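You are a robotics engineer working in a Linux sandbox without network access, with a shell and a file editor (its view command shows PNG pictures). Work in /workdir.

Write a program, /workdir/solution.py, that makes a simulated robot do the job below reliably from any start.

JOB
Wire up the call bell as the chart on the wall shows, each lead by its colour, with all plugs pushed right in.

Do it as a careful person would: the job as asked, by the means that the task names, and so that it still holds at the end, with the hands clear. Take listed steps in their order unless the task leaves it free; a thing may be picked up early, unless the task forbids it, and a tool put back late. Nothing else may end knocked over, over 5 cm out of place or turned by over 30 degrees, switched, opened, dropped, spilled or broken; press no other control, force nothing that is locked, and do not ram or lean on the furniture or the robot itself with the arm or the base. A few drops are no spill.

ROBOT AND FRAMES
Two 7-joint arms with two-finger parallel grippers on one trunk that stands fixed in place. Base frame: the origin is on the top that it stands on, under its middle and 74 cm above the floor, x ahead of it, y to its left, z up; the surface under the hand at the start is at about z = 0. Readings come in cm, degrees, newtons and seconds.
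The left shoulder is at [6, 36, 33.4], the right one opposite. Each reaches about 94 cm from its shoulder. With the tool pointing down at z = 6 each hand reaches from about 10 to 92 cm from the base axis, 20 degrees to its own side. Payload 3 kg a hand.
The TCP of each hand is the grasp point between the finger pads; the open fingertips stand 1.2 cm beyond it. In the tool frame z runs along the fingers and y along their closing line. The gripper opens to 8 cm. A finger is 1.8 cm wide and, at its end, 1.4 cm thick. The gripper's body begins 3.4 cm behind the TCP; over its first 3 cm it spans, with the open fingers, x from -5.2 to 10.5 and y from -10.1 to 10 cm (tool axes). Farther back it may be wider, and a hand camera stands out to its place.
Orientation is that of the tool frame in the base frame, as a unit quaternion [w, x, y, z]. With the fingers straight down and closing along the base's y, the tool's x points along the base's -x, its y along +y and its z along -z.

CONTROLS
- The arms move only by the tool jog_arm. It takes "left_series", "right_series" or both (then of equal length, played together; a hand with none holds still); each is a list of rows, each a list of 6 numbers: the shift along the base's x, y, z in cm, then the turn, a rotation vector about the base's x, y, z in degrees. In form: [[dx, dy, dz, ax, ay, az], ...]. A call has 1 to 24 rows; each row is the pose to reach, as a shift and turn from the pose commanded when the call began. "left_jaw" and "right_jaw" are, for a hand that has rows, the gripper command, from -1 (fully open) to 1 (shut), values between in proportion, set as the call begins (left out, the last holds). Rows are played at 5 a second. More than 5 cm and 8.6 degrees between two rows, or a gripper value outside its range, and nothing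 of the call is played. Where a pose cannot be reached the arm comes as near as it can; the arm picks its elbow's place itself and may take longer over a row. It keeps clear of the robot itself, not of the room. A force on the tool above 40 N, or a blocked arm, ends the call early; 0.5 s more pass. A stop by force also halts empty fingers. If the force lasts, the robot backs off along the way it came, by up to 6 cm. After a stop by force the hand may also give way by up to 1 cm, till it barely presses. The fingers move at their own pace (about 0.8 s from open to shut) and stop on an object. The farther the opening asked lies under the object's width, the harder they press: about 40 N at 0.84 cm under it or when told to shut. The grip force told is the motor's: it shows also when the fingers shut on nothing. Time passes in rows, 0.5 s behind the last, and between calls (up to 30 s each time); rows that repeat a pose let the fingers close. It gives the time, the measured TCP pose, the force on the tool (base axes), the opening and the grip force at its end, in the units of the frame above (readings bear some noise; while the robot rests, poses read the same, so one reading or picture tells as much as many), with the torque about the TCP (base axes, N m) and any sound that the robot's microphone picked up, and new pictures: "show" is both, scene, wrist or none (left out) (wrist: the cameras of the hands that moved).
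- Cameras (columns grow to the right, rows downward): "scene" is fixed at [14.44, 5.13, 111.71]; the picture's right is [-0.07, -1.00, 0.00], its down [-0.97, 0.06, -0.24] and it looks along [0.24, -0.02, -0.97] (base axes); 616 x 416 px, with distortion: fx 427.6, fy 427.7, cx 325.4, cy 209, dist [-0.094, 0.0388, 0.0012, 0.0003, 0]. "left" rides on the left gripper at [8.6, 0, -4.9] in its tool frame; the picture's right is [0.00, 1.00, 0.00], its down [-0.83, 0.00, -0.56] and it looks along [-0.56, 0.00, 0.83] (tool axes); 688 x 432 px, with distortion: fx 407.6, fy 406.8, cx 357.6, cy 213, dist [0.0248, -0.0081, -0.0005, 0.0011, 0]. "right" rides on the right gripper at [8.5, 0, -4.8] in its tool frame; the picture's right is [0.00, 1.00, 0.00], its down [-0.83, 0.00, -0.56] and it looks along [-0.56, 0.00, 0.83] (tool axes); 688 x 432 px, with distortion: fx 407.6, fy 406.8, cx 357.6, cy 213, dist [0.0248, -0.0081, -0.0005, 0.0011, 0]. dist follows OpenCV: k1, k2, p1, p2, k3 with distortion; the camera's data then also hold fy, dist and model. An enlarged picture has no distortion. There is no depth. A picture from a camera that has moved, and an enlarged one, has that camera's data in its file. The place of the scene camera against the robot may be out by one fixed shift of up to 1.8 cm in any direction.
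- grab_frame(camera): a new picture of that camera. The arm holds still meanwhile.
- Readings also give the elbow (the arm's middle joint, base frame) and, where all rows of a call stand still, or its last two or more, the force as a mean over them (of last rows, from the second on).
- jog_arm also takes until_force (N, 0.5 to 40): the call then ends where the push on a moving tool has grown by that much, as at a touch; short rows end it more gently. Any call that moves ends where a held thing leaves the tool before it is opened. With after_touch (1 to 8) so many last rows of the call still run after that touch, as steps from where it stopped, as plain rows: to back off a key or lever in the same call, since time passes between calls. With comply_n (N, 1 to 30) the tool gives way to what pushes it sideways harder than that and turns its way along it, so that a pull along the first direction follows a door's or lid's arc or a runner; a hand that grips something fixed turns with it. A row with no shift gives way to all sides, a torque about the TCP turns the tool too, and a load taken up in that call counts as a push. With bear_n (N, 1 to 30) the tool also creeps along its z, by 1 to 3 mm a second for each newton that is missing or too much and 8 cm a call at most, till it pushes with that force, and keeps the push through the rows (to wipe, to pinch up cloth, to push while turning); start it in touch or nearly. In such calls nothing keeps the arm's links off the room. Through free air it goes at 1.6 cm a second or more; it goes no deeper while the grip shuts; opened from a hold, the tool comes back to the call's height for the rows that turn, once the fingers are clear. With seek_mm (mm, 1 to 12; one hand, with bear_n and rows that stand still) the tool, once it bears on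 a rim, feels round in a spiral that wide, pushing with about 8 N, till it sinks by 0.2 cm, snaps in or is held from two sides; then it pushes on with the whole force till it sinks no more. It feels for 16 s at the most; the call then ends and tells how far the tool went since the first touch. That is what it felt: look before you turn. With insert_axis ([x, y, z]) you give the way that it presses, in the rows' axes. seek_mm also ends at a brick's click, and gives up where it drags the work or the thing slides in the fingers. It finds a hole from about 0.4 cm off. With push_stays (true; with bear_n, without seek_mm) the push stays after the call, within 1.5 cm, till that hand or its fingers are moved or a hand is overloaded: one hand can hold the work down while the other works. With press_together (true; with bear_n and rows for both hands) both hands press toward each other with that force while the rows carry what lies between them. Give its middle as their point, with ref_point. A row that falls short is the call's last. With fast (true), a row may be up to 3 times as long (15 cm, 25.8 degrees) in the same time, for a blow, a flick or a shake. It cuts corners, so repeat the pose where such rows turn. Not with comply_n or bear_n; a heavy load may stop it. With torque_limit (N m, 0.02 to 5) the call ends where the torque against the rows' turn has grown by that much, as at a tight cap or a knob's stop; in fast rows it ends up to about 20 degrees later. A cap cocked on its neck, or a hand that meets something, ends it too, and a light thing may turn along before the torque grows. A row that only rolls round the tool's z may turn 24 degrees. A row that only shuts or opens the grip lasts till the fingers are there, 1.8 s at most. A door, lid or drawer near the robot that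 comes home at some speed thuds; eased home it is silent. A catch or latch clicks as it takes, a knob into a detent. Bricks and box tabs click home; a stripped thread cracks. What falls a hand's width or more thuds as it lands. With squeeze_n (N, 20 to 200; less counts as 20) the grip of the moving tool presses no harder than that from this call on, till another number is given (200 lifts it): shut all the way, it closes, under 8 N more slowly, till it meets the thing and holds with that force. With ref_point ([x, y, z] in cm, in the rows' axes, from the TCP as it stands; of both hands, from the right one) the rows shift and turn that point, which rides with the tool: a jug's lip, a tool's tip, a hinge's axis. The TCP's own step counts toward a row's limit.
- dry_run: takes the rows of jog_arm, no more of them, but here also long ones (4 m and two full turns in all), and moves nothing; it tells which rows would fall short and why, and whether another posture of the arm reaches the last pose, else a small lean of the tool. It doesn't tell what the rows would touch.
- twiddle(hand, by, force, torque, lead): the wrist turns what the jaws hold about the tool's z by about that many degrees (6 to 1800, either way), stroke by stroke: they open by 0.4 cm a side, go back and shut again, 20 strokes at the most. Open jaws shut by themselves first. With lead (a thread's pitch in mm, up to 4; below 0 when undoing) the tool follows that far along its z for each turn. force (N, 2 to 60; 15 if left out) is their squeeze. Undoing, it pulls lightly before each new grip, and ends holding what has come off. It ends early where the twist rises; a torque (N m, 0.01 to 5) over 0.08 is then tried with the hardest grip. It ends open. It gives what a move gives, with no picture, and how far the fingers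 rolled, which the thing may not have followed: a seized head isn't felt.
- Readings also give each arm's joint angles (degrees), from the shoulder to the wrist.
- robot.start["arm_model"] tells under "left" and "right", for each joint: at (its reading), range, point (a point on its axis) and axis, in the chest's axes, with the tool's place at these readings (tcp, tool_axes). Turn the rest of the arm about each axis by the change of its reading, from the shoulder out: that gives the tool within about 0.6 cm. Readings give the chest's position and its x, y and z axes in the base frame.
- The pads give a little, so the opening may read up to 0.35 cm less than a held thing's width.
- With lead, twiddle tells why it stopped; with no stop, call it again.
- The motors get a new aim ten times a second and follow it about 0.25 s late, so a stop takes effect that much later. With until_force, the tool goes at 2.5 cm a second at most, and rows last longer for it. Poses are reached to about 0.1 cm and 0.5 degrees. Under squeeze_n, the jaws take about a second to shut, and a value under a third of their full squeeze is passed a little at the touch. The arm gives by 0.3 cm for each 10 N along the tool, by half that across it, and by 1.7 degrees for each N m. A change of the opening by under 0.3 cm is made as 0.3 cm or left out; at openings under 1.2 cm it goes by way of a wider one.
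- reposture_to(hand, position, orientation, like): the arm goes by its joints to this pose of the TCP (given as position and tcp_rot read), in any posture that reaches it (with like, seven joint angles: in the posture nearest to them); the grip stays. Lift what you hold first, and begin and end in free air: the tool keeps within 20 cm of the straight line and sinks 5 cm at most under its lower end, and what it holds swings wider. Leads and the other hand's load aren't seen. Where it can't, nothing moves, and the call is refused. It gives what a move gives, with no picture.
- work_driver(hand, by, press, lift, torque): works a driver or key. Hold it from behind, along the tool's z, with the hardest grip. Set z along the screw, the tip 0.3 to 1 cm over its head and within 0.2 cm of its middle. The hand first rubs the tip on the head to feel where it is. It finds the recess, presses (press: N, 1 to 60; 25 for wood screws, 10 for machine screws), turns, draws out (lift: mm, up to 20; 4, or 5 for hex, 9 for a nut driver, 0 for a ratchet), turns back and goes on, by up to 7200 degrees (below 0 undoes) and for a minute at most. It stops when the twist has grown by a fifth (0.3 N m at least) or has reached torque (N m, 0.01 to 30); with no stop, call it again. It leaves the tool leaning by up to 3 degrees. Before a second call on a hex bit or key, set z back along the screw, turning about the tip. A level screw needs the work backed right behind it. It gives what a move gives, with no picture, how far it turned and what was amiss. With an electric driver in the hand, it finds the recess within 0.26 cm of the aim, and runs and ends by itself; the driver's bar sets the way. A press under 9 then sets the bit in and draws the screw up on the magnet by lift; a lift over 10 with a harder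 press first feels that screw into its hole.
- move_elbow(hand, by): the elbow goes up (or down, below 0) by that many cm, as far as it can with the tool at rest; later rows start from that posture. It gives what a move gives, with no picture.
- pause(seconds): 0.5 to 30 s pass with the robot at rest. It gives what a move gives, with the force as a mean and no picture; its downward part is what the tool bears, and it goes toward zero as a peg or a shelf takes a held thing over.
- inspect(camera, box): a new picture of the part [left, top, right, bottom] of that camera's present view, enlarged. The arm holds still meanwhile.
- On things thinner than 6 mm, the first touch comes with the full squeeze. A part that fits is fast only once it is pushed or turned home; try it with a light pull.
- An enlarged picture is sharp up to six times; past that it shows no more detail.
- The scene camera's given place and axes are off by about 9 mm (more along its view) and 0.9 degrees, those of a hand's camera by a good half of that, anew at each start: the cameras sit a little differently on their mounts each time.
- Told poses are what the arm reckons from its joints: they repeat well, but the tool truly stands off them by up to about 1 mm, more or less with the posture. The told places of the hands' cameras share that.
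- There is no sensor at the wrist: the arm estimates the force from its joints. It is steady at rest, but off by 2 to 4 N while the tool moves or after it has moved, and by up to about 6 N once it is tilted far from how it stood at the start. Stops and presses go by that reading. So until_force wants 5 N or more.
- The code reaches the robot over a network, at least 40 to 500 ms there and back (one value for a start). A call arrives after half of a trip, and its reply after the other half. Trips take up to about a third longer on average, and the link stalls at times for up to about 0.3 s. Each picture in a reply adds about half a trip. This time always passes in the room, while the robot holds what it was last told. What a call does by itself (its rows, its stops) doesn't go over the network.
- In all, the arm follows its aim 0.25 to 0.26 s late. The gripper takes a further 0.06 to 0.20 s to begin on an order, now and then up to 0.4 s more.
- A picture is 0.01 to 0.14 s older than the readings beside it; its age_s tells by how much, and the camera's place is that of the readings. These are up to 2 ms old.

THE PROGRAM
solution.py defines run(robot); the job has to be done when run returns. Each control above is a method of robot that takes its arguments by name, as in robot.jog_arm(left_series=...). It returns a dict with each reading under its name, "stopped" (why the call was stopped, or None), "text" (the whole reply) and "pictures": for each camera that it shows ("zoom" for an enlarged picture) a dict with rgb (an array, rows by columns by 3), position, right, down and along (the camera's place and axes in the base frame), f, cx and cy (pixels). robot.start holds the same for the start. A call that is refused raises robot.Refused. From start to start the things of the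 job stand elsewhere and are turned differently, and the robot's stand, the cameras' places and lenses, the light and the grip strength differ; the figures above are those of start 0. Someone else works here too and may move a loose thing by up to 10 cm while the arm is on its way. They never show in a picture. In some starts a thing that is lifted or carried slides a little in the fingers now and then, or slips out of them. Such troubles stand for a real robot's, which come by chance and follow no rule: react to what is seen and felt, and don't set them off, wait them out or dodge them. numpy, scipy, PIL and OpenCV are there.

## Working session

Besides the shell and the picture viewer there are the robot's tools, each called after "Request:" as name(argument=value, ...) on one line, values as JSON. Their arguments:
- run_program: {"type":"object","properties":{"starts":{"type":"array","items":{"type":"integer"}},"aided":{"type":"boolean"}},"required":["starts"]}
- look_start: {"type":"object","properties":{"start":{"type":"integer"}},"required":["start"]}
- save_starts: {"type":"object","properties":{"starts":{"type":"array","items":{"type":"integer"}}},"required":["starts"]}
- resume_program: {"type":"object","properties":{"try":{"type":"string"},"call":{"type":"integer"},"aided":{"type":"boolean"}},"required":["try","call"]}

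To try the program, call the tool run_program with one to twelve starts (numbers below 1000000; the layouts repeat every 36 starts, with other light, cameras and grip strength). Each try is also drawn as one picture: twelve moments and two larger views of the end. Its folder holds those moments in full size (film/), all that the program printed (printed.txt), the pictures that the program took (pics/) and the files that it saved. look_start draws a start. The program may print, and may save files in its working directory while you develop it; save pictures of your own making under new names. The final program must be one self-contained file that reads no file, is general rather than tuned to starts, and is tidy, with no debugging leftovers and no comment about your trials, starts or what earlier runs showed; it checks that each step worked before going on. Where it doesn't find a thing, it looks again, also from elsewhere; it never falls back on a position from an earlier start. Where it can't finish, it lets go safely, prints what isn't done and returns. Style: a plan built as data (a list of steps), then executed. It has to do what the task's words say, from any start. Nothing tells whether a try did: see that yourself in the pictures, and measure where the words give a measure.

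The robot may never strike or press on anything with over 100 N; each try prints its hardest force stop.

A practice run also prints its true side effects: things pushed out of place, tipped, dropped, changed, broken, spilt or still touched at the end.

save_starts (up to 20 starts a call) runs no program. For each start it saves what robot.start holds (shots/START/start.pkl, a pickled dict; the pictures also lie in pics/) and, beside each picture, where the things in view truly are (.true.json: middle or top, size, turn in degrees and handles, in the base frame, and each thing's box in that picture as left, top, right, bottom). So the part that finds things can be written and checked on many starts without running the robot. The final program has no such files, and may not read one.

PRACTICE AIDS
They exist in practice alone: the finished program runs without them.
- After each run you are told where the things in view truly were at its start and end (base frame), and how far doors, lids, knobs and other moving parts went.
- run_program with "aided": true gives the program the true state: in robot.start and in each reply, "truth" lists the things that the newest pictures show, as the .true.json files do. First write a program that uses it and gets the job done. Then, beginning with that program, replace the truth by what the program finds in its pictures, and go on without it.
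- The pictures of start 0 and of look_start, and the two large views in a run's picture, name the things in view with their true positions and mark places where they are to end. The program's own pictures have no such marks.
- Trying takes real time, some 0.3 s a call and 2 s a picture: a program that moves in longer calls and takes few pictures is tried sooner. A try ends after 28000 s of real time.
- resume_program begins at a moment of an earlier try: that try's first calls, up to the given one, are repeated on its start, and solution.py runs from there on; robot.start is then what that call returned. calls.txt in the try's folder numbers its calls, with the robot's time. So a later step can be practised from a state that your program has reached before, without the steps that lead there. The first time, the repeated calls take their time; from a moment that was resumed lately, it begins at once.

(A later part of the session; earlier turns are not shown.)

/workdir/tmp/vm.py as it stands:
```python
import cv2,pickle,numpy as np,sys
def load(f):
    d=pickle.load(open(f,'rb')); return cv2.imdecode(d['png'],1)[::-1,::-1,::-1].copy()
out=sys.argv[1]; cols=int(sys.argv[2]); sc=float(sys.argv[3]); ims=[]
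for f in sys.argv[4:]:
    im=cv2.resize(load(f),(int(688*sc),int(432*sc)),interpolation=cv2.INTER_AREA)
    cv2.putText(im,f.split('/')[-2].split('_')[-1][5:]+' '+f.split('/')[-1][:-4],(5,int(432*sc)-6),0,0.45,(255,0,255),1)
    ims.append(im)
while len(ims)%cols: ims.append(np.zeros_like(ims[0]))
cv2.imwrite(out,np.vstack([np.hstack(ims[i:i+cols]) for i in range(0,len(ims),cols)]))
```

View /workdir/tmp/m.png

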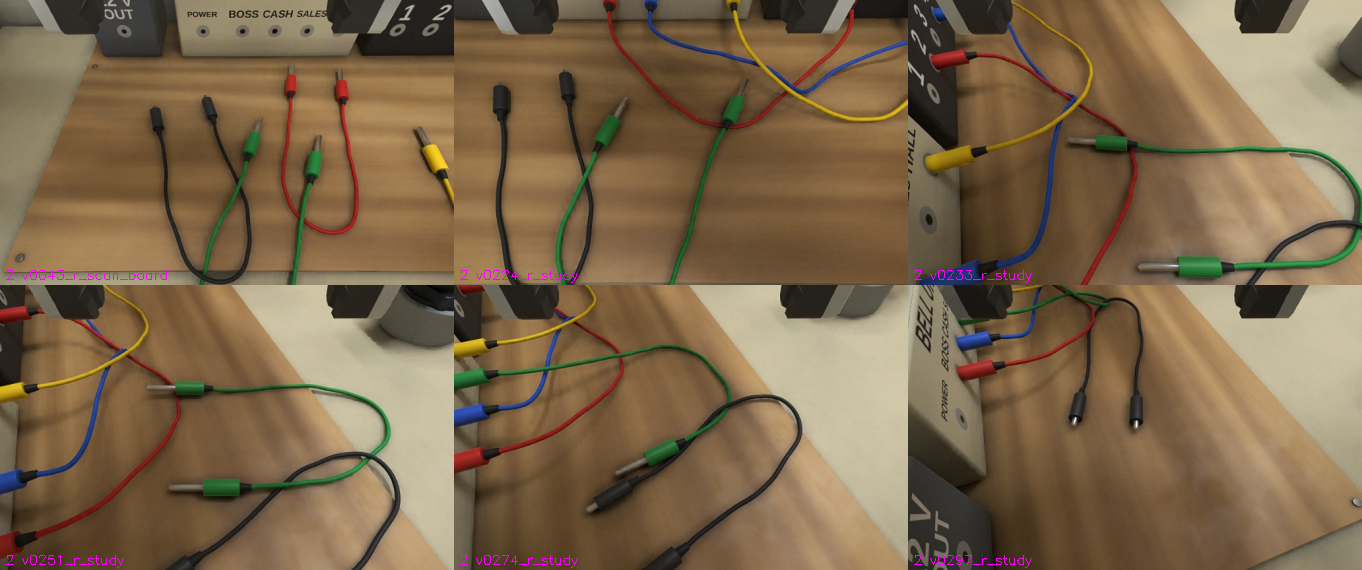

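```bash
cd /workdir && cat > tmp/sl.sh <<'E'
#!/bin/bash
awk -v a=$2 -v b=$3 '/^#[0-9]/{n=substr($1,2)+0} n>=a&&n<=b' runs/$1/log.txt | sed "s/jog_arm //; s/reposture_to/REP/; s/(left hand)//; s/(right hand)//; s/'until_force'/uf/; s/stopped in row/STOP/; s/: the force on the tool changed.*//; s/; the commanded.*//; s/_jaw//; s/ t=[0-9.]*//; s/ g=[0-9.]*//; s/, /,/g; s/np.float64//g; s/array//g" | cut -c1-170
E
bash tmp/sl.sh 013_start21 172 212 | sed 's/ q=[^ ]*//'; bash tmp/sl.sh 013_start21 405 408;  bash tmp/sl.sh 013_start29 330 333; bash tmp/sl.sh 013_start29 429 432;  bash tmp/sl.sh 013_start14 316 321; python3 tmp/vm.py tmp/m.png 3 0.66 runs/013_start21/v01{65,68,71,75}* $(ls runs/013_start21/v02[0-2]*study.pkl | head -2)
```

```text
#172 REP right 0 {} -> p=[27.98,-34.97,59.99] F=[1.4,-1.3,-2.8] o=7.96 DEV 0 
#173 REP left 0 {} -> p=[33.99,0.02,32.02] F=[-0.6,1.8,1.1] o=7.99 DEV 2 
#174 REP left 0 {} -> p=[40.49,-2.5,12.61] F=[-1.7,1.6,2.4] o=7.99 DEV 2 
#175 left 3 {'left': 0.625} -> p=[40.5,-2.48,12.61] F=[-1.6,1.6,2.4] o=1.56  
#176 left 5 {uf: 8.0} -> p=[40.47,-2.48,6.59] F=[-0.1,2.5,3.4] o=1.56  
#177 picture left take
   truth yellow plug [39.0,-2.9,1.3] 19.0 90  
#178 left 13 {uf: 8.0} -> p=[41.48,-2.12,2.06] F=[-0.3,-0.6,0.4] o=1.56  
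#179 left 3 {'left': 1.0} -> p=[41.48,-2.12,2.07] F=[-0.3,-0.8,0.6] o=0.51  
#180 left 8 {uf: 10.0} -> p=[36.99,-8.08,4.21] F=[3.1,-1.4,-0.2] o=0.51  STOP 5 
#181 left 3 {'left': 0.4} -> p=[37.22,-7.96,4.14] F=[3.5,1.1,0.2] o=2.28  
#182 left 4 {uf: 10.0} -> p=[37.06,-7.78,6.12] F=[4.7,0.9,-1.0] o=2.35  STOP 2 
#183 left 8 {uf: 10.0,'left': 0.4} -> p=[37.47,-7.69,8.07] F=[5.4,-0.2,-2.8] o=2.35  STOP 2 
   HOOKED 2.4 0
#184 left 3 {uf: 16.0} -> p=[37.33,-7.7,6.2] F=[-0.8,2.7,-0.7] o=2.38  
#185 left 8 {uf: 10.0,'left': -1.0} -> p=[37.4,-7.48,6.13] F=[3.7,3.5,-0.6] o=4.32  STOP 2 
   HOOKED 8.0 0
#186 left 3 {uf: 16.0} -> p=[37.39,-7.49,6.13] F=[3.6,3.5,-0.7] o=4.32  
#187 left 13 {uf: 10.0,'left': 0.0} -> p=[37.57,-7.29,6.06] F=[2.3,4.4,-0.8] o=3.94  STOP 7 
   HOOKED 4.0 35
#188 left 3 {uf: 16.0} -> p=[37.57,-7.29,6.13] F=[3.1,3.7,-1.5] o=3.91  
#189 left 18 {uf: 10.0,'left': 0.0} -> p=[37.59,-7.71,6.35] F=[4.5,0.4,-1.7] o=3.91  STOP 9 
   HOOKED 4.0 -35
#190 left 3 {uf: 16.0} -> p=[37.6,-7.75,6.08] F=[1.4,0.4,0.9] o=3.91  
#191 left 17 {uf: 10.0,'left': 0.4} -> p=[37.82,-7.81,6.21] F=[1.9,1.8,-1.8] o=2.38  STOP 5 
   HOOKED 2.4 -70
#192 left 3 {uf: 16.0} -> p=[37.8,-7.8,6.12] F=[2.6,0.7,0.2] o=2.38  
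SETBACK Setback('the left hand is caught in a cable') 
#193 left 4 {uf: 10.0} -> p=[37.96,-7.49,8.73] F=[5.5,-2.7,-0.6] o=2.38  STOP 2 
#194 left 8 {uf: 10.0,'left': 0.4} -> p=[38.41,-7.48,10.36] F=[6.5,-1.7,-3.3] o=2.38  STOP 3 
   HOOKED 2.4 0
#195 left 3 {uf: 16.0} -> p=[38.22,-7.45,8.76] F=[-2.1,1.0,0.8] o=2.38  
#196 left 8 {uf: 10.0,'left': -1.0} -> p=[38.85,-6.42,8.44] F=[14.1,18.2,-2.0] o=7.68  STOP 2 
   HOOKED 8.0 0
#197 left 3 {uf: 16.0} -> p=[38.9,-6.38,8.72] F=[12.7,19.6,-4.2] o=7.68  
#198 left 13 {uf: 10.0,'left': 0.0} -> p=[37.67,-8.23,11.9] F=[2.8,0.1,-1.6] o=4.05  STOP 8 
   HOOKED 4.0 35
#199 left 4 {uf: 16.0} -> p=[37.54,-8.25,8.81] F=[-0.7,1.0,1.5] o=4.01  
#200 left 19 {uf: 10.0,'left': 0.0} -> p=[37.87,-7.5,21.08] F=[-1.4,-0.1,-0.5] o=4.01  
===== wire the yellow lead
#201 REP left 0 {} -> p=[27.07,-3.73,19.41] F=[0.8,-1.2,-0.3] o=4.01 DEV 8 
#202 left 3 {'left': -1.0} -> p=[27.08,-3.73,19.4] F=[0.8,-1.1,-0.4] o=7.99  
#203 picture left study
#204 REP left 0 {} -> p=[33.84,-9.84,18.71] F=[-0.3,2.8,0.9] o=7.99 DEV 2 
#205 left 3 {'left': -1.0} -> p=[33.84,-9.84,18.71] F=[-0.3,2.9,0.9] o=7.99  
#206 picture left study
#207 REP left 0 {} -> p=[33.86,2.47,18.68] F=[2.0,0.9,2.1] o=7.99 DEV 5 
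#208 left 3 {'left': -1.0} -> p=[33.86,2.46,18.67] F=[2.1,0.8,2.1] o=7.99  
#209 picture left study
   plug yellow [34.   3.6  1.3] 18 to 0 push 0.0 ('right',-0.0) out [-0. -0.  0.] cable 13 [(([35.1,-7.7, 1.3]),-37,(0.0))]
#210 REP left 0 {} -> p=[33.86,2.46,18.67] F=[-0.8,-1.0,0.9] o=7.99 DEV 4 
#211 REP left 0 {} -> p=[27.98,35.05,60.0] F=[1.1,0.2,1.1] o=7.99 DEV 0 
#212 REP right 0 {} -> p=[33.99,0.03,32.01] F=[-0.1,-1.2,-2.9] o=7.96 DEV 4 
#405 REP right 0 {} -> p=[34.8,9.85,12.21] F=[0.0,-3.3,-2.5] o=7.99 q=[107,30,-45,124,-3,43,112] DEV 1 
#406 right 3 {'right': 0.42500000000000004} -> p=[34.8,9.85,12.21] F=[-0.1,-3.2,-2.5] o=2.31 q=[107,30,-45,124,-3,43,112]  
#407 right 4 {uf: 8.0} -> p=[34.74,9.83,6.17] F=[-1.8,-3.4,0.0] o=2.31 q=[110,42,-46,122,11,37,105]  
#408 picture right take
   truth black plug [36.9,7.7,1.3] -44.0 90  
SETBACK Setback('the right arm has no room for its next move') 
#330 REP left 0 {} -> p=[33.66,-8.68,12.19] F=[-0.7,-0.5,1.1] o=7.99 q=[115,30,-51,128,0,39,108] DEV 2 
#331 left 3 {'left': 0.42500000000000004} -> p=[33.67,-8.67,12.18] F=[-0.6,-0.6,1.0] o=2.33 q=[115,30,-51,128,0,39,108]  
#332 left 4 {uf: 8.0} -> p=[33.66,-8.64,6.14] F=[0.8,-0.3,0.5] o=2.33 q=[112,39,-46,127,9,33,104]  
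#333 picture left take
   truth yellow plug [36.7,-6.0,1.3] 41.0 90  
SETBACK Setback('the left arm has no room for its next move') 
#429 right 7 {uf: 10.0,'right': 0.4} -> p=[45.83,35.45,20.9] F=[-0.2,0.1,0.7] o=2.37 q=[75,56,-18,57,-8,58,70]  
#430 REP right 0 {} -> p=[42.46,35.53,20.12] F=[1.0,-0.1,1.2] o=2.37 q=[86,61,-40,55,24,66,-123] DEV 1 
#431 right 3 {'right': -1.0} -> p=[42.48,35.52,20.12] F=[1.1,-0.1,1.3] o=7.96 q=[86,61,-40,55,24,66,-123]  
#432 picture right check
   CHECK black 36 0.78 0.37 0.04 0 True
SETBACK Setback('the right arm has no room for its next move') 
===== wire the black lead
#316 REP left 0 {} -> p=[36.41,-15.64,12.28] F=[-0.3,0.9,-0.2] o=8.0 q=[94,33,-32,112,-9,46,112] DEV 1 
#317 left 3 {'left': 0.42500000000000004} -> p=[36.41,-15.64,12.28] F=[-0.3,1.1,-0.2] o=2.32 q=[94,33,-32,112,-9,46,112]  
#318 left 5 {uf: 8.0} -> p=[36.33,-15.64,6.25] F=[-0.6,0.6,1.2] o=2.32 q=[98,43,-36,111,1,40,108]  
#319 picture left take
   truth yellow plug [38.9,-13.7,1.3] 40.0 90  
#320 left 13 {uf: 8.0} -> p=[37.8,-14.43,2.11] F=[-1.0,0.6,0.7] o=2.32 q=[98,49,-36,110,6,36,105]  
#321 left 3 {'left': 1.0} -> p=[37.79,-14.44,2.12] F=[-0.9,1.0,0.8] o=1.29 q=[98,49,-36,110,6,36,105]  
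SETBACK Setback('the left arm has no room for its next move') Traceback (most recent call last):
  File "/workdir/tmp/vm.py", line 6, in <module>
    im=cv2.resize(load(f),(int(688*sc),int(432*sc)),interpolation=cv2.INTER_AREA)
                  ~~~~^^^
  File "/workdir/tmp/vm.py", line 3, in load
    d=pickle.load(open(f,'rb')); return cv2.imdecode(d['png'],1)[::-1,::-1,::-1].copy()
                  ~~~~^^^^^^^^
FileNotFoundError: [Errno 2] No such file or directory: 'runs/013_start21/v0175*'
```

View /workdir/tmp/m.png

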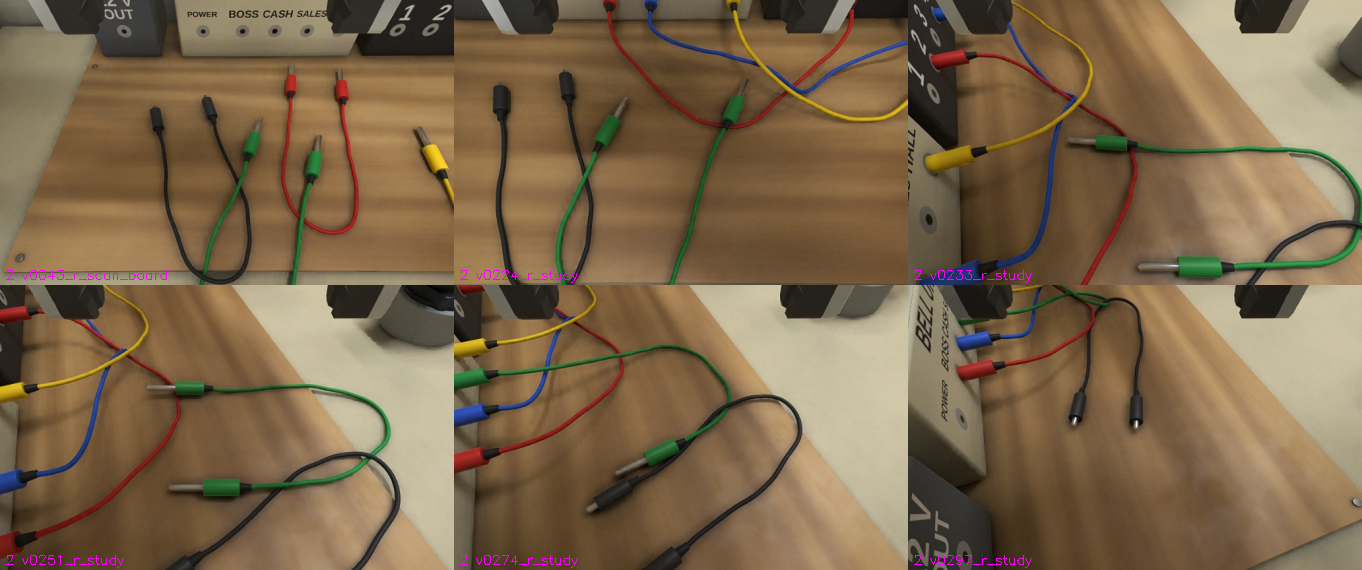

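```bash
cd /workdir; cat mk.sh; wc -l src/*; cat src/00_head.py src/10_geom.py src/20_arm.py
```

```text
#!/bin/bash
cd /workdir
if [ "$1" = final ]; then cat src/*.py | grep -vE '^\s*(note|keep|peek|finale)\(' > solution.py
else cat src/*.py dev/rec.py > solution.py; fi
python3 -c "import ast;ast.parse(open('solution.py').read())"; wc -l solution.py
   48 src/00_head.py
   48 src/10_geom.py
  120 src/20_arm.py
   51 src/30_view.py
  207 src/40_hand.py
   88 src/50_sockets.py
   70 src/55_chart.py
  177 src/60_plugs.py
  200 src/65_clutter.py
  460 src/70_skills.py
 1469 total
from collections import Counter, namedtuple
from contextlib import suppress
from heapq import heappop, heappush
from itertools import combinations, cycle, permutations, product

import cv2
import numpy as np
from scipy.ndimage import map_coordinates
from scipy.optimize import least_squares
from scipy.spatial.distance import cdist
from scipy.spatial.transform import Rotation

UP = np.array([0.0, 0.0, 1.0])
CAMERA_PLACE = np.array([8.6, 0.0, -4.9])
CAMERA_AXIS = np.array([-0.5616, 0.0, 0.8274])
ELBOW_UP = np.array([0.0, -10.0, 0.0, 140.0, 0.0, 50.0, 0.0])
HAND_BALLS = np.array([[0, y, -6.8, 3.4] for y in (-7.5, -2.5, 2.5, 7.5)]
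                      + [[9.2, 0, -6.0, 1.8], [-4.0, 0, -6.2, 2.5], [0, 4.5, -0.5, 1.7], [0, -4.5, -0.5, 1.7]])
WALL_BEHIND, WALL_LEFT, WALL_RIGHT, BOXES_TOP = 8.5, 52.0, -59.5, 14.6
MAST = np.array([[1, 0, 6, 8], [-2, 0, 20, 5], [-5, 0, 32, 5], [-8, 0, 44, 5], [-11, 0, 56, 5], [-14, 0, 68, 6], [-15, 0, 85, 13]])
LINK_BALLS = 10
ELBOW_INWARD = 88.0
HAND_BOXES = np.array([[[-2.2, -10.2, -10.0], [2.2, 10.2, -3.4]], [[-5.2, -1.8, -8.0], [0.0, 1.8, -4.5]],
                       [[0.0, -2.3, -9.0], [9.6, 2.3, -4.7]]])
SURVEY_VIEWS = [(14, 34, 0, 0), (16, 28, 35, 10), (8, 28, -30, 10), (2, 21, 0, 25), (20, 21, 0, 25)]
SCAN_VIEWS = [(15, 34, 0, 0), (-15, 34, 0, 0), (0, 44, 0, -16), (28, 36, 25, -8), (-28, 36, -25, -8), (10, 28, -30, 0),
              (-10, 28, 30, 0)]
GUARD = 8.0
PLUG_OPENING, CABLE_OPENING, THIN = 2.3, 1.5, 0.08
PUSH_TILT, PUSH_GRIP = 24.0, np.array([-2.7, 0.0, 0.87])
RING_RADIUS, SOCKET_HEIGHT = 0.92, 5.1
BOARD_TOP, WOOD = 0.6, np.array([145.0, 100.0, 60.0])
BODY_LENGTH, BODY_RADIUS = 3.0, 0.7
FINGERTIPS = np.array([0.0, 2.75, 9.2])
PIN_LENGTH = {"black": 1.0, "red": 3.0, "green": 3.0, "blue": 3.0, "yellow": 3.0}
COLOURS = list(PIN_LENGTH)
CABLE_LENGTH, TETHER = 38.0, 31.0
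WAYPOINTS = [(34, 0, 32), (30, 16, 36), (30, -16, 36), (24, 0, 46)]
SIDE_VIEWS = [(110, 0), (135, 0), (90, 0), (65, 0), (42, 10), (42, 0), (28, 5), (15, 10), (5, 15)]
HOME_GAP = 0.3
FREE, TIGHT = 3.0, 8.0
CLEAR_HEIGHT = 21.0
SHAKES = [(2.4, 0), (8.0, 0), (4.0, 35), (4.0, -35), (2.4, 70), (2.4, -70)]
CROSSING = 4.0
CHART_INKS = {"black": (0.25, 0.25, 0.25), "red": (0.9, 0.2, 0.2), "green": (0.2, 0.65, 0.3), "blue": (0.2, 0.4, 0.95),
              "yellow": (1.0, 0.85, 0.2)}
CHART_VIEWS = [(-3, 33, 40), (2, 33, 44), (-8, 33, 44), (-3, 30, 36), (-3, 38, 46)]
TRIES, ROUNDS, PATIENCE = 3, (TIGHT, 2.5 * TIGHT, 6 * TIGHT), 6000.0


# ---------------------------------------------------------------- geometry

def turn(axis, degrees):
    return Rotation.from_euler(axis, degrees, degrees=True).as_matrix()


def unit(v):
    v = np.asarray(v, float)
    return v / np.linalg.norm(v, axis=-1, keepdims=True)


def rotvec(matrix):
    return Rotation.from_matrix(matrix).as_rotvec(degrees=True)


def rotmat(vector):
    return Rotation.from_rotvec(vector, degrees=True).as_matrix()


def heading(direction):
    return np.degrees(np.arctan2(direction[1], direction[0]))


def attitude(yaw=0.0, tilt=0.0):
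    """Tool axes with the fingers down, leaning forward by tilt, then turned by yaw."""
    return turn("z", yaw) @ turn("y", -tilt) @ np.diag([-1.0, 1.0, -1.0])


class Pose:
    def __init__(self, p, R):
        self.p, self.R = np.array(p, float), np.array(R, float)

    def shifted(self, by):
        return Pose(self.p + by, self.R)

    def towards(self, other, share):
        return Pose(self.p + (other.p - self.p) * share, rotmat(rotvec(other.R @ self.R.T) * share) @ self.R)

    def gap(self, other):
        return np.linalg.norm(other.p - self.p), np.linalg.norm(rotvec(other.R @ self.R.T))


def camera_pose(target, distance, yaw, tilt):
    """Tool pose that aims the hand's camera at target."""
    R = attitude(yaw, tilt)
    return Pose(np.asarray(target, float) - R @ (distance * CAMERA_AXIS + CAMERA_PLACE), R)


# ---------------------------------------------------------------- arm model

class Linkage:
    """Kinematics of one arm, and a cover of balls for clearance checks."""

    def __init__(self, start, side):
        model = start["arm_model"][side]
        chest, frame = np.array(start["chest position"]), np.array(start["chest axes"]).T
        self.at, self.range = np.array(model["at"], float), np.array(model["range"], float)
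        self.points = np.array(model["point"]) @ frame.T + chest
        self.axes = unit(np.array(model["axis"]) @ frame.T)
        self.tcp = frame @ model["tcp"] + chest
        self.tool = Rotation.from_matrix(frame @ np.array(model["tool_axes"]).T).as_matrix()

    def chain(self, q):
        turns = rotmat(self.axes * (q - self.at)[:, None])
        R, t, points, axes = np.eye(3), np.zeros(3), np.zeros((7, 3)), np.zeros((7, 3))
        for i in range(7):
            points[i], axes[i] = R @ self.points[i] + t, R @ self.axes[i]
            R = R @ turns[i]
            t = points[i] - R @ self.points[i]
        return Pose(R @ self.tcp + t, R @ self.tool), points, axes

    def jacobian(self, q):
        pose, points, axes = self.chain(q)
        return pose, np.vstack([np.cross(axes, pose.p - points).T / 100, axes.T])

    def converge(self, q, goal, rounds=3):
        """Least joint motion to a near pose, as the arm's own controller moves. None if it is out of reach."""
        for _ in range(rounds + 1):
            pose, J = self.jacobian(q)
            error = np.r_[(goal.p - pose.p) / 100, np.radians(rotvec(goal.R @ pose.R.T))]
            if np.abs(error).max() < 4e-4:
                return q
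            step = np.degrees(J.T @ np.linalg.solve(J @ J.T + 1e-5 * np.eye(6), error))
            q = q + step * min(1.0, 20 / np.abs(step).max())
        return None

    def follow(self, q, poses):
        """Postures that jogging straight through poses passes. None if it leaves the reach."""
        track, here = [q], self.chain(q)[0]
        for goal in poses:
            shift, angle = here.gap(goal)
            count = int(max(shift / 2.5, angle / 6)) + 1
            for i in range(1, count + 1):
                q = self.converge(q, here.towards(goal, i / count))
                if q is None:
                    return None
                track.append(q)
            here = goal
        return track

    def postures(self, goal):
        """Postures that reach goal, from a sweep of the elbow to either side."""
        q = ELBOW_UP.copy()
        side = np.sign(self.points[0, 1])
        q[0] = -side * heading(goal.p - self.points[0])
        here = self.chain(q)[0]
        q[6] += side * (heading(goal.R[:, 0]) - heading(here.R[:, 0]))
        q[6] = (q[6] - self.range[6].mean() + 180) % 360 + self.range[6].mean() - 180
        track = self.follow(q, [goal])
        if track is None:
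            return []
        found = [track[-1]]
        for sign in (1, -1):
            q, way = track[-1], sign * np.array([1.0, 0, -1, 0, 0, 0, 0])
            for _ in range(22):
                null = np.linalg.svd(self.jacobian(q)[1])[2][-1]
                way = null * np.sign(null @ way)
                q = self.converge(q + 12 * way, goal)
                if q is None:
                    break
                found.append(q)
        return [q for q in found if self.slack(q) > 0]

    def slack(self, q):
        return min((q - self.range[:, 0]).min(), (self.range[:, 1] - q).min())

    def balls(self, q):
        """Rows of x, y, z, radius: the links first, the hand last."""
        pose, points, axes = self.chain(q)
        shoulder, upper, elbow, wrist, flange = points[[1, 2, 3, 4, 6]]
        lower = wrist - axes[4] * ((wrist - elbow) @ axes[4])
        links = [(shoulder, 9), (0.5 * (shoulder + upper), 7.5), (upper, 7), (elbow + 6 * axes[3], 7),
                 (elbow - 6 * axes[3], 7), (lower, 7), (0.7 * lower + 0.3 * wrist, 7.5),
                 (0.35 * lower + 0.65 * wrist, 10), (wrist + 6 * axes[5], 7), (wrist - 6 * axes[5], 7),
                 (pose.p - 24 * pose.R[:, 2], 5.5), (pose.p - 15 * pose.R[:, 2], 7)]
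        hand = np.c_[HAND_BALLS[:, :3] @ pose.R.T + pose.p, HAND_BALLS[:, 3]]
        return np.vstack([[np.r_[centre, radius] for centre, radius in links], hand])


class Room:
    """The booth, placed by its sockets: origin under the middle of their row, x into the wall.

    Until it is measured it is taken to stand square before the robot, with its side walls nearer by doubt.
    """

    def __init__(self, origin=(50.0, 4.0, 0.0), yaw=0.0, doubt=4.0):
        self.origin, self.yaw, self.R, self.doubt = np.array(origin, float), yaw, turn("z", yaw), doubt
        self.inward, self.left = self.R[:, 0], self.R[:, 1]

    def local(self, points):
        return (np.asarray(points, float) - self.origin) @ self.R

    def world(self, points):
        return np.asarray(points, float) @ self.R.T + self.origin

    def clearances(self, balls):
        """Least distances of the balls from each wall, the bench, the row of boxes and the robot's mast."""
        x, y, z = self.local(balls[:, :3]).T
        boxes = np.hypot(np.maximum(-x, 0), np.maximum(z - BOXES_TOP, 0))
        mast = np.linalg.norm(balls[:, None, :3] - MAST[:, :3], axis=2) - MAST[:, 3]
        gaps = [WALL_BEHIND - x, WALL_LEFT - self.doubt - y, y - WALL_RIGHT - self.doubt, z, boxes, mast.min(1)]
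        return (np.array(gaps) - balls[:, 3]).min(1)


def separation(a, b):
    return (np.linalg.norm(a[:, None, :3] - b[None, :, :3], axis=2) - a[:, None, 3] - b[None, :, 3]).min()
```

```bash
cd /workdir; cat src/30_view.py src/40_hand.py src/50_sockets.py
```

```text
# ---------------------------------------------------------------- pictures

class View:
    """A picture with its camera. mount corrects the camera's told place: shift (cm), then turn (degrees)."""

    def __init__(self, picture, mount=np.zeros(6)):
        self.picture = picture
        self.rgb = picture["rgb"].astype(np.float32)
        u, _, v = np.linalg.svd(np.array([picture["right"], picture["down"], picture["along"]], float))
        self.told = np.array(picture["position"], float), u @ v
        self.focal = np.array([picture["f"], picture.get("fy", picture["f"])], float)
        self.centre = np.array([picture["cx"], picture["cy"]], float)
        self.dist = np.array(picture.get("dist", np.zeros(5)), float)
        self.remount(mount)

    def remount(self, mount):
        place, axes = self.told
        self.eye, self.axes = place + mount[:3] @ axes, rotmat(mount[3:]) @ axes
        return self

    def project(self, points):
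        local = (np.asarray(points, float) - self.eye) @ self.axes.T
        depth = np.maximum(local[..., 2], 1e-3)
        x, y = np.clip(local[..., 0] / depth, -1.6, 1.6), np.clip(local[..., 1] / depth, -1.6, 1.6)
        k1, k2, p1, p2, k3 = self.dist
        r2 = x * x + y * y
        radial = 1 + r2 * (k1 + r2 * (k2 + r2 * k3))
        bent = np.stack([x * radial + 2 * p1 * x * y + p2 * (r2 + 2 * x * x),
                         y * radial + p1 * (r2 + 2 * y * y) + 2 * p2 * x * y], -1)
        return bent * self.focal + self.centre

    def rays(self, pixels):
        flat = (np.asarray(pixels, float).reshape(-1, 1, 2) - self.centre) / self.focal
        flat = cv2.undistortPoints(flat, np.eye(3), self.dist).reshape(-1, 2)
        return unit(np.c_[flat, np.ones(len(flat))] @ self.axes)

    def shows(self, points, margin=4):
        pixels = self.project(points)
        return ((pixels > margin) & (pixels < np.array(self.rgb.shape[1::-1]) - 1 - margin)).all(-1)

    def colours(self, pixels):
        pixels = np.asarray(pixels, np.float32)
        return cv2.remap(self.rgb, pixels[..., 0], pixels[..., 1], cv2.INTER_LINEAR, borderMode=cv2.BORDER_REPLICATE)

    def flatten(self, corner, across, down, size, scale):
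        """The picture laid on a plane at scale pixels a cm, each pixel's place, and where the camera sees it."""
        u, v = np.meshgrid(np.arange(int(size[0] * scale)) / scale, np.arange(int(size[1] * scale)) / scale)
        points = np.asarray(corner, float) + u[..., None] * across + v[..., None] * down
        return self.colours(self.project(points)), points, self.shows(points, 1)


# ---------------------------------------------------------------- hands

class Setback(Exception):
    """A step did not work; it may work when tried afresh."""


class Blocked(Setback):
    """A step cannot work as things lie now."""


class Hand:
    def __init__(self, rig, side):
        self.rig, self.side, self.sign = rig, side, 1 if side == "left" else -1
        self.arm = Linkage(rig.robot.start, side)
        self.mount = np.zeros(6)
        self.rest = min(self.arm.postures(Pose([28, 35 * self.sign, 60], attitude())), key=lambda q: abs(q[0]) + abs(q[2]))
        self.waypoints = [q for place in WAYPOINTS for q in self.arm.postures(Pose(place, attitude()))[::3]]
        self.trail = []
        self.aim = self.pose

    @property
    def other(self):
        return self.rig.hands["right" if self.side == "left" else "left"]

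    def reading(self, name):
        return np.array(self.rig.state[f"{self.side}_{name}"], float)

    @property
    def pose(self):
        return Pose(self.reading("position"), Rotation.from_quat(np.roll(self.reading("tcp_rot"), -1)).as_matrix())

    @property
    def joints(self):
        return self.reading("joint angles")

    def look(self, around=None, width=None):
        """A new picture; enlarged so that it spans width cm about the point around, if that is given."""
        if around is None:
            reply = self.rig.call("grab_frame", camera=self.side)
        else:
            view = self.expected_view()
            size = np.array(view.rgb.shape[1::-1], float)
            half = size / 2 * np.clip(width * view.focal[0] / np.linalg.norm(around - view.eye) / size[0], 1 / 6, 1)
            middle = np.clip(view.project(around), half, size - half)
            box = [int(round(v)) for v in np.r_[middle - half, middle + half]]
            reply = self.rig.call("inspect", camera=self.side, box=box)
        return View(next(iter(reply["pictures"].values())), self.mount)

    def expected_view(self):
        """The camera as it stands now, without taking a picture."""
        start = self.rig.robot.start
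        then = Pose(start[f"{self.side}_position"],
                    Rotation.from_quat(np.roll(start[f"{self.side}_tcp_rot"], -1)).as_matrix())
        picture, now = dict(start["pictures"][self.side]), self.pose
        moved = now.R @ then.R.T
        picture["position"] = now.p + moved @ (picture["position"] - then.p)
        for name in ("right", "down", "along"):
            picture[name] = moved @ picture[name]
        return View(picture, self.mount)

    def can_jog(self, *poses):
        """Whether the arm keeps off its limits, the other arm and the room on a straight way through poses."""
        track, beside = self.arm.follow(self.joints, poses), self.other.joints
        least = np.minimum(0.0, self.margins([self.joints], beside, low=True)) - 3
        return track is not None and (self.margins(track, beside, low=True) > least).all()

    def jog(self, *poses, step=3.0, opening=None, settle=2, **options):
        """Straight moves through poses. Returns the reply of the last call."""
        if poses and not self.can_jog(*poses):
            raise Setback(f"the {self.side} arm has no room for its next move")
        rows, here = [], self.aim
        for goal in poses:
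            shift, angle = here.gap(goal)
            count = int(max(shift / step, angle / 6)) + 1
            rows += [here.towards(goal, i / count) for i in range(1, count + 1)]
            here = goal
        rows += [here] * settle
        if opening is not None:
            options[f"{self.side}_jaw"] = float(np.clip(1 - opening / 4, -1, 1))
        for first in range(0, len(rows), 24):
            part = rows[first:first + 24]
            series = [[*map(float, row.p - self.aim.p), *map(float, rotvec(row.R @ self.aim.R.T))] for row in part]
            reply = self.rig.call("jog_arm", **{f"{self.side}_series": series}, **options)
            self.aim = self.pose if reply["stopped"] or "bear_n" in options else part[-1]
            if reply["stopped"]:
                break
        return reply

    def move(self, *poses, **options):
        """A jog that has to arrive."""
        for _ in range(2):
            reply = self.jog(*poses, **options)
            shift, angle = self.pose.gap(poses[-1])
            if reply["stopped"] or shift > 2.5 or angle > 6 or np.linalg.norm(self.reading("force")) > 12:
                break
            if shift < 0.3 and angle < 1.5:
                return
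            self.aim, poses = self.pose, poses[-1:]
        raise Setback(f"the {self.side} hand did not get to its place ({reply['stopped'] or 'out of reach'})")

    def set_jaws(self, opening):
        return self.jog(opening=opening, settle=3)

    def holds(self, least):
        """Whether the fingers are shut on something at least that thick, and no thicker than a plug."""
        return least < self.reading("opening") < 2 * BODY_RADIUS + 0.25

    def margins(self, track, beside, low=False):
        """How far a run of postures keeps off the joint limits, the other arm in posture beside, and the room."""
        others, margins = self.other.arm.balls(beside), []
        for q in track:
            balls = self.arm.balls(q)
            gaps = np.r_[separation(balls, others) - 2, self.rig.room.clearances(balls[:LINK_BALLS] if low else balls)]
            margins.append(np.r_[self.arm.slack(q) - 3, 6 * gaps])
        return np.min(margins, axis=0)

    def room_for(self, track, low=False):
        """How comfortable a run of postures is while the other arm rests: above 0 it is safe."""
        return self.margins(track, self.other.rest, low).min()

    def best_posture(self, first, then=(), low=False):
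        """A comfortable posture at first, for jogging on through then: its comfort and itself, or None."""
        def merit(comfort, q):
            return min(comfort, 20) - 0.03 * np.abs(q - self.joints).max() - 0.05 * abs(q[0] - ELBOW_INWARD)

        best = (-np.inf, -np.inf, None)
        starts = [(self.room_for([q], low), q) for q in self.arm.postures(first)]
        for comfort, q in sorted(starts, key=lambda start: -merit(*start)):
            if comfort > 0 and merit(comfort, q) > best[0]:
                track = self.arm.follow(q, then)
                comfort = self.room_for(track, low) if track else -np.inf
                if comfort > 0 and merit(comfort, q) > best[0]:
                    best = (merit(comfort, q), comfort, q)
        return best[1:]

    def route(self, q):
        """The shortest safe run of postures that ends at q, or None."""
        now, beside = self.joints, self.other.joints
        least = np.minimum(0.0, self.margins([now], beside) - 1)

        def safe(*ends):
            return all((self.margins([posture], beside) > least).all()
                       for posture in np.linspace(*ends, int(np.abs(ends[1] - ends[0]).max() / 4) + 2)[1:])

        if safe(now, q):
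            return [q]
        vias = self.arm.postures(self.pose)[::2] + self.waypoints + self.trail[-6:]
        nodes = [now, q] + [via for via in vias if safe(via, via)]
        lengths = cdist(nodes, nodes) + 40
        queue, reached = [(0.0, 0.0, (0, 0))], set()
        while queue:
            _, length, path = heappop(queue)
            if path[-1] not in reached and (path[-1] == 0 or safe(nodes[path[-2]], nodes[path[-1]])):
                if path[-1] == 1:
                    return [nodes[i] for i in path[2:]]
                reached.add(path[-1])
                for i, step in enumerate(lengths[path[-1]]):
                    heappush(queue, (length + step + lengths[i, 1], length + step, path + (i,)))
        return None

    def travel(self, q):
        """Through free air to the posture q, by the joints."""
        route = self.route(q)
        if route is None:
            raise Setback(f"the {self.side} arm has no free way")
        for posture in route:
            pose = self.arm.chain(posture)[0]
            quat = np.roll(Rotation.from_matrix(pose.R).as_quat(), 1)
            self.trail.append(self.joints)
            reply = self.rig.call("reposture_to", hand=self.side, position=pose.p.tolist(),
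                                  orientation=quat.tolist(), like=posture.tolist())
            self.aim = self.pose if reply["stopped"] else pose
            if reply["stopped"]:
                raise Setback(f"the {self.side} arm was stopped ({reply['stopped']})")

    def swing(self, goal, q=None, opening=8.0):
        """Through free air to goal, with the other arm out of the way."""
        if q is None:
            q = self.best_posture(goal)[1]
        if q is None:
            raise Setback(f"the {self.side} arm has no posture for {np.round(goal.p)}")
        self.other.park()
        self.travel(q)
        self.move(goal, opening=opening)

    def park(self):
        if np.abs(self.joints - self.rest).max() > 10:
            self.travel(self.rest)


class Rig:
    """The robot with its latest readings."""

    def __init__(self, robot):
        self.robot, self.state, self.room = robot, robot.start, Room()
        self.hands = {side: Hand(self, side) for side in ("left", "right")}

    def call(self, name, **arguments):
        try:
            reply = getattr(self.robot, name)(**arguments)
        except self.robot.Refused as why:
            raise Setback(f"{name} was refused: {why}")
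        if "left_position" in reply:
            self.state = reply
        return reply


# ---------------------------------------------------------------- sockets

def ring_pattern(radius, face):
    """Grey values of a socket seen from the front, radius pixels wide, on a face of that brightness."""
    span = np.arange(-round(1.3 * radius), round(1.3 * radius) + 1)
    r = np.hypot(*np.meshgrid(span, span)) / radius
    return cv2.GaussianBlur(np.where(r < 0.38, 0.12, np.where(r < 1, 0.7, face)).astype(np.float32), (0, 0), 0.07 * radius)


def ring_middle(view, room, guess, radius=RING_RADIUS):
    """The exact middle of the ring near guess, on the upright plane through guess. None if it is not round."""
    angles = np.linspace(0, 2 * np.pi, 48, endpoint=False)
    spokes = np.outer(np.cos(angles), room.left) + np.outer(np.sin(angles), UP)
    steps = np.arange(0.66, 1.3, 0.02) * radius
    terms = np.c_[np.ones(48), np.cos(angles), np.sin(angles), np.cos(2 * angles), np.sin(2 * angles)]
    for _ in range(3):
        points = guess + spokes[:, None] * steps[:, None]
        if not view.shows(points, 1).all():
            return None
        slope = np.diff(view.colours(view.project(points)).mean(2), axis=1)
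        slope *= np.sign(slope.sum())
        weight = np.clip(slope - 0.3 * slope.max(1, keepdims=True), 0, None) + 1e-9
        edge = weight @ (steps[1:] + steps[:-1]) / 2 / weight.sum(1)
        fit = least_squares(lambda k: terms @ k - edge, [radius, 0, 0, 0, 0], loss="cauchy", f_scale=0.02)
        guess = guess + fit.x[1] * room.left + fit.x[2] * UP
    return guess if np.percentile(np.abs(fit.fun), 70) < 0.04 else None


def find_rings(view, room):
    """Pixels of all socket rings in a picture."""
    grey, points, seen = view.flatten(room.world([0, 50, 14]), -room.left, -UP, (100, 18), 10)
    grey, peaks = grey.mean(2), []
    for radius in RING_RADIUS * np.array([0.75, 0.87, 1.0, 1.15, 1.32]):
        for face in (1.0, 0.2):
            pattern = ring_pattern(10 * radius, face)
            edge = len(pattern) // 2
            score = np.pad(cv2.matchTemplate(grey, pattern, cv2.TM_CCOEFF_NORMED), edge) * seen
            tops = (score > 0.72) & (score == cv2.dilate(score, np.ones((9, 9))))
            peaks += [(score[i, j], radius, points[i, j]) for i, j in zip(*np.nonzero(tops))]
    taken, pixels = [], []
    for _, radius, point in sorted(peaks, key=lambda peak: -peak[0]):
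        if all(np.linalg.norm(point - other) > 1.5 for other in taken):
            taken.append(point)
            middle = ring_middle(view, room, point, radius)
            if middle is not None:
                pixels.append(view.project(middle))
    return np.reshape(pixels, (-1, 2))


def socket_row(sightings):
    """Groups ring sightings (hand, view, pixel) that lie on one level line; the groups run from left to right."""
    rays = np.array([view.rays(pixel)[0] for _, view, pixel in sightings])
    eyes = np.array([view.eye for _, view, _ in sightings])
    points = (eyes + rays * ((SOCKET_HEIGHT - eyes[:, 2]) / rays[:, 2])[:, None])[:, :2]
    lines = [(a, unit(b - a)) for a in points for b in points if b[1] - a[1] > 10]
    if not lines:
        return []
    start, way = max(lines, key=lambda line: np.exp(-((points - line[0]) @ [line[1][1], -line[1][0]]) ** 2).sum())
    near = np.flatnonzero(np.abs((points - start) @ [way[1], -way[0]]) < 1.0)
    near = near[np.argsort(-points[near] @ way)]
    groups = np.split(near, np.flatnonzero(-np.diff(points[near] @ way) > 1.4) + 1)
    return [([sightings[i] for i in group], np.r_[points[group].mean(0), SOCKET_HEIGHT])
            for group in groups if len(group) > 1]


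def adjust(groups, hands):
    """Fits the sockets' places and the mounts of both hand cameras to all sightings. Returns places and misses."""
    hands = list(hands)
    by_view = {}
    for number, (sightings, _) in enumerate(groups):
        for hand, view, pixel in sightings:
            by_view.setdefault((hands.index(hand), view), []).append((number, *pixel))
    by_view = {key: np.array(rows) for key, rows in by_view.items()}

    def misses(x):
        mounts, places = x[:12].reshape(2, 6), x[12:].reshape(-1, 3)
        return np.concatenate([(view.remount(mounts[i]).project(places[rows[:, 0].astype(int)]) - rows[:, 1:]).ravel()
                               for (i, view), rows in by_view.items()] + [0.4 * x[:12]])

    x = np.concatenate([hand.mount for hand in hands] + [place for _, place in groups])
    for scale in (3.0, 0.5):
        x = least_squares(misses, x, loss="soft_l1", f_scale=scale).x
    left = misses(x)[:-12]
    for hand, mount in zip(hands, x[:12].reshape(2, 6)):
        hand.mount = mount
    return x[12:].reshape(-1, 3), left
```

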